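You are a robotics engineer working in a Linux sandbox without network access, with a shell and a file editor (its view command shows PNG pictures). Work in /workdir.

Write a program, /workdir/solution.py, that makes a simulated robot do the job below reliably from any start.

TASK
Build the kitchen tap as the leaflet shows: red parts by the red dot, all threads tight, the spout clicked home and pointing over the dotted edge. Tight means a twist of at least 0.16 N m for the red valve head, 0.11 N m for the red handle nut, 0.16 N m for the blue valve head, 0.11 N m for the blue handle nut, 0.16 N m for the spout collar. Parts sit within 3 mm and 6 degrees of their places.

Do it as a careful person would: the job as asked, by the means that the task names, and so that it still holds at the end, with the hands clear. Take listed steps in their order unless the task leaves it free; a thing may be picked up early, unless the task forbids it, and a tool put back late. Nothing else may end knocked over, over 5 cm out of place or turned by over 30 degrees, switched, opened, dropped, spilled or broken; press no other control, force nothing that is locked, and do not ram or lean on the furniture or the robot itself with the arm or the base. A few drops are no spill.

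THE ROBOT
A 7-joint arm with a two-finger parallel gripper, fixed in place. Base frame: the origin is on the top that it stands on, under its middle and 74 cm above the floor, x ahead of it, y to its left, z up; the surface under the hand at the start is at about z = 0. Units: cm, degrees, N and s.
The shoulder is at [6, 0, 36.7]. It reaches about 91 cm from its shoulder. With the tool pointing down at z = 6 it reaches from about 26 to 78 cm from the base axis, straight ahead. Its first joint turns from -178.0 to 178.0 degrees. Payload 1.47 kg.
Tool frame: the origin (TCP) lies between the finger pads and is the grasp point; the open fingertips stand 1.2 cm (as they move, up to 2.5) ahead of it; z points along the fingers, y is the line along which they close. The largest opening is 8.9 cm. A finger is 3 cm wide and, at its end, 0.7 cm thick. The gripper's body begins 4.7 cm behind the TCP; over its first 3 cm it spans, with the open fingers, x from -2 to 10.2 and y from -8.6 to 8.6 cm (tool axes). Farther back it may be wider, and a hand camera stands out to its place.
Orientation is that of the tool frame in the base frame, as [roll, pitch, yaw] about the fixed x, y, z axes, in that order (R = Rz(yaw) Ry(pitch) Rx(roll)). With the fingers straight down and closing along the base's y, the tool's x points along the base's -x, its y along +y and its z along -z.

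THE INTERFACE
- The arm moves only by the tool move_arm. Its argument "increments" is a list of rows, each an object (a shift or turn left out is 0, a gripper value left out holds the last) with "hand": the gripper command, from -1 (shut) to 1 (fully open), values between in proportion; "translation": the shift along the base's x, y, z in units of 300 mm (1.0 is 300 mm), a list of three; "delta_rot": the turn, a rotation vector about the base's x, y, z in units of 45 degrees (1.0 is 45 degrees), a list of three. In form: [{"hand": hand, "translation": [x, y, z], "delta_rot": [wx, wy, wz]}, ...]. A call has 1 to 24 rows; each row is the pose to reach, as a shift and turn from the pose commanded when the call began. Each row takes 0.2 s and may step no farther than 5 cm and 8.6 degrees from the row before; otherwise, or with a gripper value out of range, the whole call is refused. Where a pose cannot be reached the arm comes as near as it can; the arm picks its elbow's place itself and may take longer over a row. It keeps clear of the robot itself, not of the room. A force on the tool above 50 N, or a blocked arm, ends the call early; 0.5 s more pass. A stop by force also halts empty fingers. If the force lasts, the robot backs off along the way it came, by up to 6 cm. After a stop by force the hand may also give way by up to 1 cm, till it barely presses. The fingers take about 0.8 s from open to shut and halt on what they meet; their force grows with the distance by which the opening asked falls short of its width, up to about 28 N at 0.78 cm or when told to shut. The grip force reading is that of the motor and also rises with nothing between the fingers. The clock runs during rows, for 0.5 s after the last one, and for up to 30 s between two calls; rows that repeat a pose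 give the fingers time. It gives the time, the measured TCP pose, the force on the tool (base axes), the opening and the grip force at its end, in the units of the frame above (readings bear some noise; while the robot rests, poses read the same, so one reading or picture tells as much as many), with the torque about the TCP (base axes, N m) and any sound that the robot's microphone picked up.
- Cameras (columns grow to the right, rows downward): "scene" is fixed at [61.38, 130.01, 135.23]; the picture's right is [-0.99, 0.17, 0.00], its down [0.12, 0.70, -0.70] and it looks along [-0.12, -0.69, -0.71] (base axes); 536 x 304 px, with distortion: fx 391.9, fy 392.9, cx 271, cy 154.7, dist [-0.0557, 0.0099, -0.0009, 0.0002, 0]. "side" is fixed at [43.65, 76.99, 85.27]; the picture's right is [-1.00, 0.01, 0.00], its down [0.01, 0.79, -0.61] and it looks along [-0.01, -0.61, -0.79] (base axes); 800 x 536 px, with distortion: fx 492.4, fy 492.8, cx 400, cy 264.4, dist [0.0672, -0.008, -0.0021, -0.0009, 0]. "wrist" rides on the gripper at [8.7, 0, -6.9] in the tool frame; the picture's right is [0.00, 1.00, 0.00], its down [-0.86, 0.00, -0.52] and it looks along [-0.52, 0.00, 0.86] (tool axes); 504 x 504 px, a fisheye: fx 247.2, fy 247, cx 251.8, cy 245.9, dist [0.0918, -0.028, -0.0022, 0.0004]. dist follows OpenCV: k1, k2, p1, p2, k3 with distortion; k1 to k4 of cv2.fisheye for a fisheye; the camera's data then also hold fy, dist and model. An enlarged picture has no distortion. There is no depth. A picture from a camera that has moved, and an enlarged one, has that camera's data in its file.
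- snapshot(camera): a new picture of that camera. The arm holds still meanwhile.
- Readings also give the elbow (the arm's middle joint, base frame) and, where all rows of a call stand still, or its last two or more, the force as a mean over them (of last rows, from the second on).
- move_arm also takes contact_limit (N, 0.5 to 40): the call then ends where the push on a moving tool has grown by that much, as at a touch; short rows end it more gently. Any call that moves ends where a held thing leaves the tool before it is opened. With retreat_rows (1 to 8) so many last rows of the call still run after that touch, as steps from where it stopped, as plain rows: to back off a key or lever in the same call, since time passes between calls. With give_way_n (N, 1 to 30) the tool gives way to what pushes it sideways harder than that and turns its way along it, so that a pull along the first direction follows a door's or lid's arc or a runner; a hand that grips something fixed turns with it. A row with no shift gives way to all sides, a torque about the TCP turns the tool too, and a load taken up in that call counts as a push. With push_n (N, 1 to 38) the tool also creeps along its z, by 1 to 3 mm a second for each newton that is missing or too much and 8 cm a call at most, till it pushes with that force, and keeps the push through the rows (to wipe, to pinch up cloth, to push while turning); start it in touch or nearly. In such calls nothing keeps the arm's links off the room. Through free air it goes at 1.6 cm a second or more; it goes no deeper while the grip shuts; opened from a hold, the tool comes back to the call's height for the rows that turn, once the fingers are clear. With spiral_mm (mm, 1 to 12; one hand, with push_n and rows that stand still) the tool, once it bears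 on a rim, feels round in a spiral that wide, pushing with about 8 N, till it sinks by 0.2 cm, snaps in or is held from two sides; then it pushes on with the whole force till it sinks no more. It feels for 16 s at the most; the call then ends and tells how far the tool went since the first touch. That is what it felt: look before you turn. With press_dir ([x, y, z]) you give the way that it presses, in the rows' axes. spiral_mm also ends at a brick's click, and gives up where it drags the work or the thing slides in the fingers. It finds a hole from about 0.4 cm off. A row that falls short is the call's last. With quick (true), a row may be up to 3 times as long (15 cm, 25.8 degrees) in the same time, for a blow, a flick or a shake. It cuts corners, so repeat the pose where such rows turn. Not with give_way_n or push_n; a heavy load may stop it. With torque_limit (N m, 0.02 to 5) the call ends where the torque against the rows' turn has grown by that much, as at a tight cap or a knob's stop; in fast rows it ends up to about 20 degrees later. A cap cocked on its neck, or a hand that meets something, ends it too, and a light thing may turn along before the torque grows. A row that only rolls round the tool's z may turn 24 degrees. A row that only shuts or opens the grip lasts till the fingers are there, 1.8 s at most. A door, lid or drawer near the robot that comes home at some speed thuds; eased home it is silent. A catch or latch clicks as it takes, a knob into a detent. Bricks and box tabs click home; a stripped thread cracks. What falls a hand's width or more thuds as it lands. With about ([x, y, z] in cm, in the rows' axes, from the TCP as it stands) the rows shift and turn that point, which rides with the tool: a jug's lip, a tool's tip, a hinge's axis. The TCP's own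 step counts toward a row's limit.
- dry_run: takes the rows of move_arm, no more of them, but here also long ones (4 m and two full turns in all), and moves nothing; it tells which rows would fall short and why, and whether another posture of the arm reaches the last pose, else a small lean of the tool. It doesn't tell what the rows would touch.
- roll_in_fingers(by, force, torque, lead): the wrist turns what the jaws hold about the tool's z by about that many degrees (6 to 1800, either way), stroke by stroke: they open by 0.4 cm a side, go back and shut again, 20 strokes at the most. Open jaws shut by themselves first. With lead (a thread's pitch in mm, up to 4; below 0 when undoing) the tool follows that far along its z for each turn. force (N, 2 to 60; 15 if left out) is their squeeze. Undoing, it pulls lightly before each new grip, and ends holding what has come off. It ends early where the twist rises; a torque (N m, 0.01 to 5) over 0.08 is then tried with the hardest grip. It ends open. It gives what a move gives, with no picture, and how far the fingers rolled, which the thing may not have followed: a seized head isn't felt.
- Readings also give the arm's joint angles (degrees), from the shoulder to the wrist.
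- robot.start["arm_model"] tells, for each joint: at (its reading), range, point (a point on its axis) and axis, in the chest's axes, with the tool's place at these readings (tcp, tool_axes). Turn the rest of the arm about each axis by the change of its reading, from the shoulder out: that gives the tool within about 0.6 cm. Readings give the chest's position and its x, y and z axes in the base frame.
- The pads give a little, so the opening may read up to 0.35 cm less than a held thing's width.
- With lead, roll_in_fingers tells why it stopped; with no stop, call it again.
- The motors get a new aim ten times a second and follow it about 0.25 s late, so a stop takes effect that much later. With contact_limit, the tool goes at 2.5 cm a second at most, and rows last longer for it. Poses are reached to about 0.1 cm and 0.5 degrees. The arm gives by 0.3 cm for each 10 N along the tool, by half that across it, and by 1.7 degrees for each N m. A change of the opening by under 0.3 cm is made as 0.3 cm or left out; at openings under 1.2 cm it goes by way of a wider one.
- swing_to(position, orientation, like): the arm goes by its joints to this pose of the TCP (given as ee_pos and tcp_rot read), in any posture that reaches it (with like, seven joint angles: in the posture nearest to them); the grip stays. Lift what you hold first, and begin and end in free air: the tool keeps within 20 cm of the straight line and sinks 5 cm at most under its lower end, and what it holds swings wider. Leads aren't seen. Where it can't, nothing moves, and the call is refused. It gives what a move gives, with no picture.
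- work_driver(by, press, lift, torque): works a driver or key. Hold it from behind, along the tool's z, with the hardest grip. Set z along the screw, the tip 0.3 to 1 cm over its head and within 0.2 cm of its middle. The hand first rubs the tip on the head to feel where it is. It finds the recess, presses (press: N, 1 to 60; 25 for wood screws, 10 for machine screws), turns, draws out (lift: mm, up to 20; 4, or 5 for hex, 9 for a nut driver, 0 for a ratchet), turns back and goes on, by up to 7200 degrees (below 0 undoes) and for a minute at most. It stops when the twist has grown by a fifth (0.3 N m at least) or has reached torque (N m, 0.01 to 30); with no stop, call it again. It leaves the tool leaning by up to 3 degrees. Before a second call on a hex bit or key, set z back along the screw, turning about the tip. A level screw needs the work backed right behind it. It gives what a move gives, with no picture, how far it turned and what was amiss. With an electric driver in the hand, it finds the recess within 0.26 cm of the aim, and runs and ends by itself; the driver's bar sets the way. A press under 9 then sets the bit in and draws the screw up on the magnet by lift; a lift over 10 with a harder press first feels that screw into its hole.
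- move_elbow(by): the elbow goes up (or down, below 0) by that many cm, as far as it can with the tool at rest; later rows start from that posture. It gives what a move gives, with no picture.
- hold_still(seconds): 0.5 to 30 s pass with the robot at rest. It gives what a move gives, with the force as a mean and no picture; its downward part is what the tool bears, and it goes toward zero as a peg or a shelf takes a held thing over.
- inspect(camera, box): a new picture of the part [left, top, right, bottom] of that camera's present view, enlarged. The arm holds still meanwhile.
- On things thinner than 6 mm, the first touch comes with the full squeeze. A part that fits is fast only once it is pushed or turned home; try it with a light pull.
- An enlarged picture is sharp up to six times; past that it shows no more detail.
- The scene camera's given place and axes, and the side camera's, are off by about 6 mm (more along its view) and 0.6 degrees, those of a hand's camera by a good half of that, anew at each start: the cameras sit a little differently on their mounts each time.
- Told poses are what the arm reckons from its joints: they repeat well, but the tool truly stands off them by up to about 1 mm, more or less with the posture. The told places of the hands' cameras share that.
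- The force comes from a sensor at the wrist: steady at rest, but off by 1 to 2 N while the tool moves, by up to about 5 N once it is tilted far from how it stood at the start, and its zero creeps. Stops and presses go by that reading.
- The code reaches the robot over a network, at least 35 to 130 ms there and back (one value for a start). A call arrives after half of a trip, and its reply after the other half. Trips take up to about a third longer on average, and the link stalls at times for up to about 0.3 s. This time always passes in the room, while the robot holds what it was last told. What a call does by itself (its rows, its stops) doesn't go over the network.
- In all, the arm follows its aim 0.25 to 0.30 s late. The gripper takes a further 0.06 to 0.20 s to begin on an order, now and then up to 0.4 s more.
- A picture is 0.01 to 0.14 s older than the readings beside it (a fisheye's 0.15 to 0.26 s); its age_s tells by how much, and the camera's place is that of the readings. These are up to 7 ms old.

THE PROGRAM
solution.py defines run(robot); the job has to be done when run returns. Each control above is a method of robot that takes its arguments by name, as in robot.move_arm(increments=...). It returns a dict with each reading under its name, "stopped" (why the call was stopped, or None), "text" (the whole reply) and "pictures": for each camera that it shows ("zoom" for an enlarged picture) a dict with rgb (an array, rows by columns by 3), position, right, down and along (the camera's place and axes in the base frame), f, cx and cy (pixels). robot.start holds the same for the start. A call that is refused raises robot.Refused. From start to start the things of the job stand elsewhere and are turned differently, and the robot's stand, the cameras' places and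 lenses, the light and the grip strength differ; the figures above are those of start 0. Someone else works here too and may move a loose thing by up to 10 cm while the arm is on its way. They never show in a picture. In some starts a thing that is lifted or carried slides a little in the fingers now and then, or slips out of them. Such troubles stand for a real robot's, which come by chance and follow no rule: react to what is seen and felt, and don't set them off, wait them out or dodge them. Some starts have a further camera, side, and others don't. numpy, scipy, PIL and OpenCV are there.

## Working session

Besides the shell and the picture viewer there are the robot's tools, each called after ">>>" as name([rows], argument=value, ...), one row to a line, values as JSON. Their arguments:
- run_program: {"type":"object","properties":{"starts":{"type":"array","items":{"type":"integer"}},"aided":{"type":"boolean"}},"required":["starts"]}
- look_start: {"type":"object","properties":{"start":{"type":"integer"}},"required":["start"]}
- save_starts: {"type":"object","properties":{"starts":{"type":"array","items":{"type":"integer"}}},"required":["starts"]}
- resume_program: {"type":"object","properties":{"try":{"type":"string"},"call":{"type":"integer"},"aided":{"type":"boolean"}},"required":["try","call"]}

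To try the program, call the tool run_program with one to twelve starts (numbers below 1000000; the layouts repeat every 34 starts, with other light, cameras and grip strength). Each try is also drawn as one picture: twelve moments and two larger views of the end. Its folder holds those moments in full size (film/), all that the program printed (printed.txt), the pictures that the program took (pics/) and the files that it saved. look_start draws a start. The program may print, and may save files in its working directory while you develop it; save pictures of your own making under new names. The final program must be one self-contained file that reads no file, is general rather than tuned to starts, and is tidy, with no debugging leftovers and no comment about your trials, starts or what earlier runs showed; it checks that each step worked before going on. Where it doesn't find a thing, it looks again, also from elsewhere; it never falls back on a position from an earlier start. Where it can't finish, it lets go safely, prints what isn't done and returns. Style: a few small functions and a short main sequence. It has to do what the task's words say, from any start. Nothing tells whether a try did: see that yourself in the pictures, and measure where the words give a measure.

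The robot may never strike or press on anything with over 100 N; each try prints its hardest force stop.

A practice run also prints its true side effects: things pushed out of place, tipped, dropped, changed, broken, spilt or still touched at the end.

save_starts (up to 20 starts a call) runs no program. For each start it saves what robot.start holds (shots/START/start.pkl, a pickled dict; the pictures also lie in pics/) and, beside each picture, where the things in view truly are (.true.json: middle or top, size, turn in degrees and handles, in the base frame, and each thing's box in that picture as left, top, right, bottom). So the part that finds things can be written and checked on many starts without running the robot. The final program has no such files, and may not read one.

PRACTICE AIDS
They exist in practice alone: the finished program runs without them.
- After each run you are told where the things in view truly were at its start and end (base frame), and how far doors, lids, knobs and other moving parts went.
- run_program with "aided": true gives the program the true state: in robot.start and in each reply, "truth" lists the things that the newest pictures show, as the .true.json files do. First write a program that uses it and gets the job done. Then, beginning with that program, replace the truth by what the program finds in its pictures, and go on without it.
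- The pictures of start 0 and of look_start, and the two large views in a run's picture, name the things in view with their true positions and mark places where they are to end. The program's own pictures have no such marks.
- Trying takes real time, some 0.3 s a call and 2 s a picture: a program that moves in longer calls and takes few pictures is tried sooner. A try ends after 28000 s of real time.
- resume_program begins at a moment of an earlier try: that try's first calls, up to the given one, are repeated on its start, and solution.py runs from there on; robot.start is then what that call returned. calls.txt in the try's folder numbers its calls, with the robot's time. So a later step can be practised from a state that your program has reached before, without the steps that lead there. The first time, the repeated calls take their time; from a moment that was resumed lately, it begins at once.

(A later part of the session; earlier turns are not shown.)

```bash
cd /workdir; ls; wc -l src/*; cat build.sh; cat py
```

```text
__pycache__
a.txt
b.txt
bench0.pkl
bench1.pkl
bench10.pkl
bench11.pkl
bench13.pkl
bench14.pkl
bench16.pkl
bench18.pkl
bench2.pkl
bench23.pkl
bench25.pkl
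bench27.pkl
bench31.pkl
bench4.pkl
bench5.pkl
bench7.pkl
build.sh
cal0.npy
cal11.npy
cal14.npy
cal4.npy
dbg.py
dv.py
lib0.py
meas.py
mont.py
orth.py
pics
py
rows0.pkl
rows13.pkl
runs
s1.py
s10.py
s11.py
s2.py
s3.py
s4.py
s5.py
s6.py
s7.py
s7b.py
s8.py
s9.py
shots
solution.py
src
src_bak1
start0
t.png
tap.py
taps.pkl
truth.py
  136 src/p1_geometry.py
  294 src/p2_shapes.py
  194 src/p3_vision.py
  277 src/p4_finding.py
  187 src/p5_arm.py
  147 src/p6_looking.py
  133 src/p7_planning.py
 1368 total
#!/bin/sh
cd /workdir && cat src/p*.py > tap.py
#!/bin/sh
cd /workdir && PYTHONPATH=/workdir:$PYTHONPATH exec python3 "$@"
```

```bash
cd /workdir; cat src/p1_geometry.py src/p2_shapes.py
```

```text
"""Builds the kitchen tap of the leaflet.

Lengths are in cm and angles in degrees. A pose is a 4 x 4 matrix in the base frame; a part's own
frame lies in its middle, with z along its axis, upward as it sits on the tap.
"""
import collections
import dataclasses
import functools
import itertools

import cv2
import numpy as np
from scipy.spatial.transform import Rotation
import sys; sys.path.insert(0, '/workdir'); from dbg import say, extra, keep, keep_views, state  #D

X, Y, Z = np.eye(3)
FLAT = X + Y
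inverse = np.linalg.inv


class Trouble(Exception):
    """A step did not go as it should."""


class Lost(Trouble):
    """A step that there is no point in trying again."""


# ---------------------------------------------------------------- geometry

def norm(v):
    return np.sqrt(np.einsum("...i,...i", v, v))


def unit(v):
    return v / (norm(v)[..., None] + 1e-12)


def wrap(angle, period=360):
    return (angle + period / 2) % period - period / 2


def heading(v):
    return np.degrees(np.arctan2(v[..., 1], v[..., 0]))


def angle_between(a, b):
    return np.degrees(np.arccos(np.clip((unit(a) * unit(b)).sum(-1), -1, 1)))


def shift(v):
    pose = np.tile(np.eye(4), np.shape(v)[:-1] + (1, 1))
    pose[..., :3, 3] = v
    return pose


def turn(axis, angle=1.0):
    vector = np.asarray(angle, float)[..., None] * axis
    pose = np.tile(np.eye(4), vector.shape[:-1] + (1, 1))
    matrices = Rotation.from_rotvec(vector.reshape(-1, 3), degrees=True).as_matrix()
    pose[..., :3, :3] = matrices.reshape(vector.shape[:-1] + (3, 3))
    return pose


def turn_between(start, end):
    """The rotation vector, in base axes, that leads from one pose to the other."""
    change = end[..., :3, :3] @ np.swapaxes(start[..., :3, :3], -1, -2)
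    return Rotation.from_matrix(change).as_rotvec(degrees=True)


def place_of(pose):
    return pose[..., :3, 3]


def axis_of(pose):
    return pose[..., :3, 2]


def tilt_of(pose):
    return angle_between(axis_of(pose), Z)


def carry(pose, points):
    """Points given in the pose's frame, in the outer frame."""
    return points @ np.swapaxes(pose[..., :3, :3], -1, -2) + pose[..., None, :3, 3]


def local(pose, points):
    return (points - pose[:3, 3]) @ pose[:3, :3]


def turned(pose, vector):
    """The pose, turned in place by a rotation vector in base axes."""
    return shift(place_of(pose)) @ turn(vector) @ shift(-place_of(pose)) @ pose


def aligned(pose, axis):
    """The pose, turned the shortest way till its z lies along the axis."""
    hinge = unit(np.cross(axis_of(pose), axis) + 1e-9 * X)
    return turned(pose, hinge * angle_between(axis_of(pose), axis))


def grid(*ranges):
    return np.stack(np.meshgrid(*ranges, indexing="ij"), -1).reshape(-1, len(ranges))


def disc(radius, step):
    line = np.arange(-round(radius / step), round(radius / step) + 1) * step
    points = grid(line, line, [0.0])
    return points[norm(points) <= radius + step / 2]


def box(pose, half, corner=0.0):
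    """An obstacle; with corners rounded by its half width it is a cylinder."""
    return pose, np.array(half, float), corner


def cylinder(pose, radius, low, high):
    return box(pose @ shift(Z * (low + high) / 2), (radius, radius, (high - low) / 2), radius)


def distances(obstacles, points, within=3.0):
    """How far the points lie from the nearest obstacle; beyond the given range it may be infinite."""
    least = np.full(points.shape[:-1], np.inf)
    for pose, half, corner in obstacles:
        near = norm(points - place_of(pose)) < norm(half) + within
        beyond = abs(local(pose, points[near])) - half
        aside = np.maximum(norm(np.maximum(beyond[:, :2] + corner, 0)) - corner, 0)
        least[near] = np.minimum(least[near], np.hypot(aside, np.maximum(beyond[:, 2], 0)))
    return least


def gaps(obstacles, poses, balls):
    """How far each ball (x, y, z, radius), riding on each pose, stays off the table and the obstacles."""
    points = carry(poses, balls[:, :3])
    return np.minimum(points[..., 2], distances(obstacles, points, balls[:, 3] + 3)) - balls[:, 3]


# ---------------------------------------------------------------- what the things look like

BRASS, RED, BLUE, PLAIN = range(4)
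CELL = 0.02
RAY_STEPS = np.geomspace(0.08, 6, 24)[:, None]


class Shape:
    """Sharp edges, round walls whose outline depends on the view, and coloured spots."""

    def __init__(self, spacing=0.1, round_about_z=False):
        self.spacing, self.round_about_z = spacing, round_about_z
        self.edges, self.walls, self.spots = np.zeros((0, 7)), np.zeros((0, 10)), np.zeros((0, 7))
        self.solid, self.centres = None, np.zeros((1, 3))

    def add_line(self, corners, weight=1.0):
        for a, b in zip(np.array(corners[:-1], float), np.array(corners[1:], float)):
            count = int(norm(b - a) / self.spacing) + 1
            points = a + np.outer((np.arange(count) + 0.5) / count, b - a)
            rest = np.tile([*unit(b - a), weight * norm(b - a) / count], (count, 1))
            self.edges = np.vstack([self.edges, np.hstack([points, rest])])

    def add_rim(self, pose, radius, weight=1.0):
        count = max(12, int(2 * np.pi * radius / self.spacing))
        ring = turn(Z, np.arange(count) * 360 / count)
        weights = np.full((count, 1), weight * 2 * np.pi * radius / count)
        rows = [carry(pose, ring[:, :3, 0] * radius), ring[:, :3, 1] @ pose[:3, :3].T, weights]
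        self.edges = np.vstack([self.edges, np.hstack(rows)])

    def add_wall(self, pose, profile, weight=1.0):
        """Profile rows are radius, height and, if the stretch from there on is fainter, its weight."""
        for a, b in zip(profile[:-1], profile[1:]):
            step = np.subtract(b[:2], a[:2])
            count = int(norm(step) / self.spacing) + 1
            share = weight * (a[2] if len(a) > 2 else 1) * norm(step) / count
            for k in range(count if step[1] > 0 else 0):
                radius, height = a[:2] + step * (k + 0.5) / count
                centre = place_of(pose) + axis_of(pose) * height
                row = [*centre, *axis_of(pose), radius, *unit(step)[::-1] * [1, -1], share]
                self.walls = np.vstack([self.walls, row])

    def add_spots(self, pose, radius, slope, colour):
        """A ring of spots whose surface faces outward (slope 0), up (90) or down (-90)."""
        ring = turn(Z, np.arange(0, 360, 30))[:, :3, 0]
        normals = ring * np.cos(np.radians(slope)) + Z * np.sin(np.radians(slope))
        rows = [carry(pose, ring * radius), normals @ pose[:3, :3].T, np.full((12, 1), colour)]
        self.spots = np.vstack([self.spots, np.hstack(rows)])

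    def set_solid(self, profile):
        """The turned body, one about each of the centres, that hides what lies behind it."""
        solid = np.zeros((1000, 200), np.uint8)
        cv2.fillPoly(solid, [np.int32([[p[0] / CELL, p[1] / CELL + 500] for p in profile])], 1)
        self.solid = cv2.erode(solid, np.ones((5, 5))) > 0

    def hidden(self, points, rays):
        if self.solid is None:
            return np.zeros(len(points), bool)
        nearest = self.centres[norm(points[:, None] - self.centres).argmin(1)]
        along = (points - nearest)[:, None] + rays[:, None] * RAY_STEPS
        rows = np.clip(along[..., 2] / CELL + 500, 0, 999).astype(int)
        columns = np.clip(norm(along[..., :2]) / CELL, 0, 199).astype(int)
        return self.solid[rows, columns].any(1)

    def outline(self, eye):
        """The edges seen from the eye: their points, the directions across them, their weights."""
        centre, axis, (radius, outward, upward, share) = *np.split(self.walls[:, :6], 2, 1), self.walls[:, 6:].T
        height = ((eye - centre) * axis).sum(1)
        facing = eye - centre - axis * height[:, None]
        cosine = (radius - upward * height / outward) / (norm(facing) + 1e-9)
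        rows = [self.edges]
        for side in (-1, 1):
            sine = side * np.sqrt(np.clip(1 - cosine ** 2, 0, 1))
            out = unit(facing) * cosine[:, None] + np.cross(axis, unit(facing)) * sine[:, None]
            points, normals = centre + out * radius[:, None], out * outward[:, None] + axis * upward[:, None]
            tangents = np.cross(normals, unit(eye - points))
            rising = abs((tangents * (axis * outward[:, None] - out * upward[:, None])).sum(1))
            weights = share * np.where(self.round_about_z, rising, np.maximum(rising, 0.7))
            rows.append(np.column_stack([points, tangents, weights])[abs(cosine) < 1])
        points, tangents, weights = np.split(np.vstack(rows), [3, 6], 1)
        rays = unit(eye - points)
        across = np.cross(tangents, rays)
        seen = ~self.hidden(points, rays)
        return points[seen], unit(across)[seen], (weights[:, 0] * norm(across))[seen]

    def visible_spots(self, eye):
        rays = unit(eye - self.spots[:, :3])
        seen = ((rays * self.spots[:, 3:6]).sum(1) > 0.3) & ~self.hidden(self.spots[:, :3], rays)
        return self.spots[seen, :3], self.spots[seen, 6].astype(int)


def turned_shape(profile, rims, spots, wall=1.0):
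    """A part made on a lathe. Heights count from its foot; rims are (radius, height, weight)."""
    shape = Shape(round_about_z=True)
    shape.foot = -max(p[1] for p in profile) / 2
    shape.profile = [(p[0], p[1] + shape.foot, *p[2:]) for p in profile]
    shape.add_wall(np.eye(4), shape.profile, wall)
    shape.set_solid(shape.profile)
    for radius, height, weight in rims:
        shape.add_rim(shift(Z * (height + shape.foot)), radius, weight)
    for radius, height, slope, colour in spots:
        shape.add_spots(shift(Z * (height + shape.foot)), radius, slope, colour)
    return shape


def head_shape(colour):
    return turned_shape(
        [(0, 1), (1.24, 1), (1.24, 0), (1.6, 0), (1.6, 1), (1.45, 1, 0), (1.45, 2.7), (1.1, 2.7), (1.1, 3.4),
         (0.94, 3.6), (0.6, 3.6), (0.6, 4.1), (0.45, 4.1), (0.45, 5.7), (0.29, 5.7), (0.29, 6.52), (0.2, 6.6), (0, 6.6)],
        [(1.25, 0, 1), (1.59, 0.02, 1), (1.59, 0.99, 0.5), (1.1, 2.7, 0.7), (1.1, 3.4, 0.5), (0.94, 3.6, 0.5),
         (0.6, 3.6, 0.7), (0.59, 4.06, 0.5), (0.44, 5.66, 0.7), (0.21, 6.6, 1)],
        [(1.6, 0.5, 0, BRASS), (1.45, 1.8, 0, BRASS), (1.3, 2.7, 90, BRASS), (0.45, 4.9, 0, BRASS),
         (1.42, 0, -90, BRASS), (1.1, 3.0, 0, colour), (1.1, 3.2, 0, colour), (0.8, 3.6, 90, colour)])


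def nut_shape(colour):
    return turned_shape(
        [(0, 1), (0.3, 1), (0.3, 0), (1.12, 0, 0.5), (1.12, 1), (1.04, 1.05), (1.04, 1.3), (0.8, 1.46),
         (0.4, 1.57), (0, 1.6)],
        [(0.32, 0, 1), (1.12, 0, 0.7), (1.06, 1.05, 0.7), (1.04, 1.3, 1)],
        [(0.8, 1.46, 60, colour), (0.5, 1.55, 75, colour), (1.04, 1.2, 0, colour), (0.7, 0, -90, PLAIN)])


def handle_shape():
    shape = turned_shape([(0.5, 0), (1.05, 0, 0.3), (1.05, 1.55), (1, 1.6), (0.5, 1.6)],
                         [(0.5, 1.6, 2), (1.04, 1.58, 1), (0.5, 0, 1), (1.02, 0.03, 0.3)], [(0.8, 1.6, 90, PLAIN)])
    shape.round_about_z = False
    ball = [(0.52 * np.sin(a), 2.3 - 0.52 * np.cos(a)) for a in np.linspace(0.7, 3.1, 14)]
    for spin in range(0, 360, 90):
        shape.add_wall(turn(Z, spin) @ shift(Z * 0.15) @ turn(Y, 90), [(0.33, 1.1)] + ball, 0.6)
    return shape


def spout_bend(angle):
    return shift(X * 5) @ turn(Y, angle) @ shift(X * -5)


def spout_shape(stem_only):
    """The spout's frame lies where its stem begins to bend, with x towards the outlet."""
    shape = Shape(0.25, stem_only)
    shape.foot = -13.5
    shape.add_wall(np.eye(4), [(0.83, -9.7), (0.83, 0)])
    if stem_only:
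        return shape
    for angle in np.arange(3.75, 180, 7.5):
        shape.add_wall(spout_bend(angle), [(0.83, -0.33), (0.83, 0.33)])
    shape.add_wall(shift(X * 10), [(1.03, -2.13), (1.03, -0.44)])
    for height in (-2.13, -0.44):
        shape.add_rim(shift([10, 0, height]), 1.03, 0.4)
    return shape


SOCKET_PITCH, DECK, SHOULDER, MOUTH = 9.0, 4.5, 7.1, 8.2
BOARD = np.array([13, 12, 1.2])
LEAFLET_LEAN = turn(X, 29)
DOT = np.array([9.1, 5.08, DECK])


def rectangle(half_x, half_y, corner=0.0):
    """A rectangle without its rounded corners."""
    shape = Shape(0.3)
    for side in (-1, 1):
        shape.add_line([(corner - half_x, side * half_y, 0), (half_x - corner, side * half_y, 0)])
        shape.add_line([(side * half_x, corner - half_y, 0), (side * half_x, half_y - corner, 0)])
    return shape


def leaflet_shape():
    shape = Shape(0.5)
    shape.add_line(carry(LEAFLET_LEAN, np.array([(-21, 0, 30), (-21, 0, 0), (21, 0, 0), (21, 0, 30)])))
    return shape


def tap_shape(with_sockets):
    """The body, with x from the blue to the red socket and y towards the dots; z counts from the table."""
    shape = Shape() if with_sockets else rectangle(13.5, 6, 0.8)
    shape.edges[:, :3] += [0, 1.14, DECK - 0.12]
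    shape.centres = np.outer([-1, 0, 1], X * SOCKET_PITCH)
    profile = [(0, DECK), (1.5, DECK), (1.5, 7), (1.4, SHOULDER), (1.18, SHOULDER), (1.18, 8.1), (1.1, MOUTH),
               (0.935, MOUTH), (0.935, 5), (0, 5)]
    shape.set_solid(profile)
    for centre in shape.centres if with_sockets else ():
        shape.add_wall(shift(centre), profile[1:3])
        for radius, height, weight in [(0.935, MOUTH, 2), (1.5, 7, 0.5), (1.5, DECK, 0.7)]:
            shape.add_rim(shift(centre + Z * height), radius, weight)
    for side, colour in ((-1, BLUE), (1, RED)):
        shape.add_rim(shift(DOT * [side, 1, 1]), 0.75, 1 if with_sockets else 3)
    return shape


SHAPES = {
    "rosette": turned_shape(
        [(1.56, 0), (2.8, 0), (2.8, 0.83), (2.5, 1), (2, 1.1), (1.56, 1.11)],
        [(1.56, 1.11, 1.5), (2.8, 0.83, 1), (1.56, 0, 1), (2.8, 0, 0.3)], [(2.1, 1.1, 90, PLAIN)], 0.4),
    "plunger": turned_shape(
        [(0, 0), (0.86, 0), (0.86, 0.86), (0.3, 0.86), (0.3, 3.68), (0.2, 3.8), (0, 3.8)],
        [(0.86, 0.04, 0.6), (0.86, 0.48, 0.5), (0.86, 0.86, 1), (0.3, 3.68, 1), (0.2, 3.8, 0.5)],
        [(0.6, 0.86, 90, BRASS), (0.3, 2, 0, BRASS), (0.3, 3, 0, BRASS)]),
    "gasket": turned_shape(
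        [(1.23, 0), (1.5, 0), (1.5, 0.3), (1.23, 0.3)],
        [(1.23, 0.27, 1), (1.23, 0.03, 1), (1.5, 0.03, 1), (1.5, 0.27, 1)], [(1.37, 0.3, 90, RED)]),
    "red head": head_shape(RED),
    "blue head": head_shape(BLUE),
    "collar": turned_shape(
        [(1.24, 0), (1.8, 0), (1.8, 1.14), (1.34, 1.88), (1, 1.88), (0.93, 1), (1.24, 1)],
        [(1, 1.88, 1.5), (1.34, 1.88, 1.5), (1.8, 1.14, 0.7), (1.8, 0, 0.5), (1.24, 0, 1), (0.95, 1, 0.5)],
        [(1.17, 1.88, 90, PLAIN), (1.8, 0.6, 0, PLAIN), (1.5, 0, -90, PLAIN)], 0.4),
    "shroud": turned_shape(
        [(1.85, 0), (2.14, 0), (2.04, 3), (1.98, 3.9), (1.87, 4.45), (1.7, 4.9), (1.34, 5.5), (0.7, 5.5), (0.7, 5),
         (1.2, 5), (1.7, 3)],
        [(1.34, 5.5, 1.5), (0.7, 5.5, 1.5), (2.14, 0, 0.5), (1.9, 0, 1)],
        [(1, 5.5, 90, PLAIN), (2.1, 2, 0, PLAIN)], 0.5),
    "handle": handle_shape(),
    "red nut": nut_shape(RED),
    "blue nut": nut_shape(BLUE),
    "spout": spout_shape(False),
    "stem": spout_shape(True),
    "board": rectangle(*BOARD[:2], 1.5),
    "leaflet": leaflet_shape(),
    "deck": tap_shape(False),
    "sockets": tap_shape(True),
}



# ---------------------------------------------------------------- how the parts go together

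@dataclasses.dataclass
class Kind:
    """Heights on the tap are those of the part's foot, counted from the table."""
    bulk: list  # cylinders round the part: radius, from and to which height
    tilts: tuple  # at which tilts it may come to rest
    grips: list  # width, height on the part, and depth between the fingers
    entry: float  # where it first meets the tap
    caught: float  # from where on it may be let go
    seat: float  # where it ends
    probe: tuple  # the opening at which the fingertips land on it, and at which height on it
    twist: float = 0  # N m to which it is screwed down
    lead: float = 0  # mm by which its thread sinks in a turn


HEAD = Kind([(1.6, 0, 2.7), (1.1, 2.7, 3.6), (0.55, 3.6, 6.6)], (0, 92, 106), [(3.2, 1.85, 0.7)],
            9.7, 8.4, 7.4, (0, 6.6), 0.22, 2)
NUT = Kind([(1.13, 0, 1.6)], (0, 38, 90, 180), [(2.26, 0.7, 0.45)], 14, 13.9, 13.1, (0, 1.6), 0.15, 1)
KINDS = {
    "rosette": Kind([(2.8, 0, 1.1)], (0, 12, 22, 180), [(5.6, 0.65, 0.55)], MOUTH, 6.7, 4.55, (4, 1.1)),
    "plunger": Kind([(0.86, 0, 0.86), (0.3, 0.86, 3.8)], (0, 95), [(0.6, 3.4, 0.7)], MOUTH, 7, 5.9, (0, 3.8)),
    "gasket": Kind([(1.5, 0, 0.3)], (0, 20), [(3, 0.25, 0.45)], MOUTH, 7.85, 7.15, (2.6, 0.3)),
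    "collar": Kind([(1.8, 0, 1.88)], (0, 25, 90, 180), [(3.6, 0.7, 0.5)], MOUTH, 8.4, 7.4, (0, 1.88), 0.22, 2),
    "blue head": HEAD,
    "red head": HEAD,
    "shroud": Kind([(2.14, 0, 5.5)], (0, 20, 92, 180), [(4.2, 2.8, 0.8)], 14, 7.6, 5.85, (1.5, 5.5)),
    "handle": Kind([(2.8, 0.4, 1.6)], (0, 180), [(4.4, 0.95, 0.7)], 14, 12.6, 11.5, (1.3, 1.6)),
    "blue nut": NUT,
    "red nut": NUT,
    "spout": Kind([(0.83, 0, 13.5)], (0,), [(1.66, 13.5, 0.5), (1.66, 10, 1)], 9.3, 8.5, 6, (0, 19.3)),
}
BLUE_SIDE, MIDDLE, RED_SIDE = -1, 0, 1
LEAFLET = [
    ("rosette", BLUE_SIDE), ("rosette", MIDDLE), ("rosette", RED_SIDE),
    ("plunger", BLUE_SIDE), ("plunger", RED_SIDE),
    ("gasket", BLUE_SIDE), ("gasket", MIDDLE), ("gasket", RED_SIDE),
    ("collar", MIDDLE), ("blue head", BLUE_SIDE), ("red head", RED_SIDE),
    ("shroud", BLUE_SIDE), ("shroud", RED_SIDE),
    ("handle", BLUE_SIDE), ("handle", RED_SIDE),
    ("blue nut", BLUE_SIDE), ("red nut", RED_SIDE),
    ("spout", MIDDLE),
]


@dataclasses.dataclass(eq=False)
class Thing:
    name: str
    pose: np.ndarray
    score: float = 1.0
    failures: int = 0

    def obstacles(self):
        if self.name == "handle":
            return [box(self.pose @ turn(Z, 45), (2.15, 2.15, 0.8), 0.5)]
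        foot = self.pose @ shift(Z * SHAPES[self.name].foot)
        bends = np.arange(15, 200, 30) if self.name == "spout" else ()
        return ([cylinder(foot, *piece) for piece in KINDS[self.name].bulk]
                + [cylinder(self.pose @ spout_bend(angle), 0.9, -1.4, 1.4) for angle in bends])

    def balls(self):
        """Balls along the axes of its obstacles."""
        return np.array([[*carry(pose, Z[None] * height)[0], half[0]] for pose, half, _ in self.obstacles()
                         for height in np.linspace(-1, 1, int(half[2]) + 2) * max(half[2] - half[0], 0)])


def obstacles_of(things):
    return [obstacle for thing in things for obstacle in thing.obstacles()]
```

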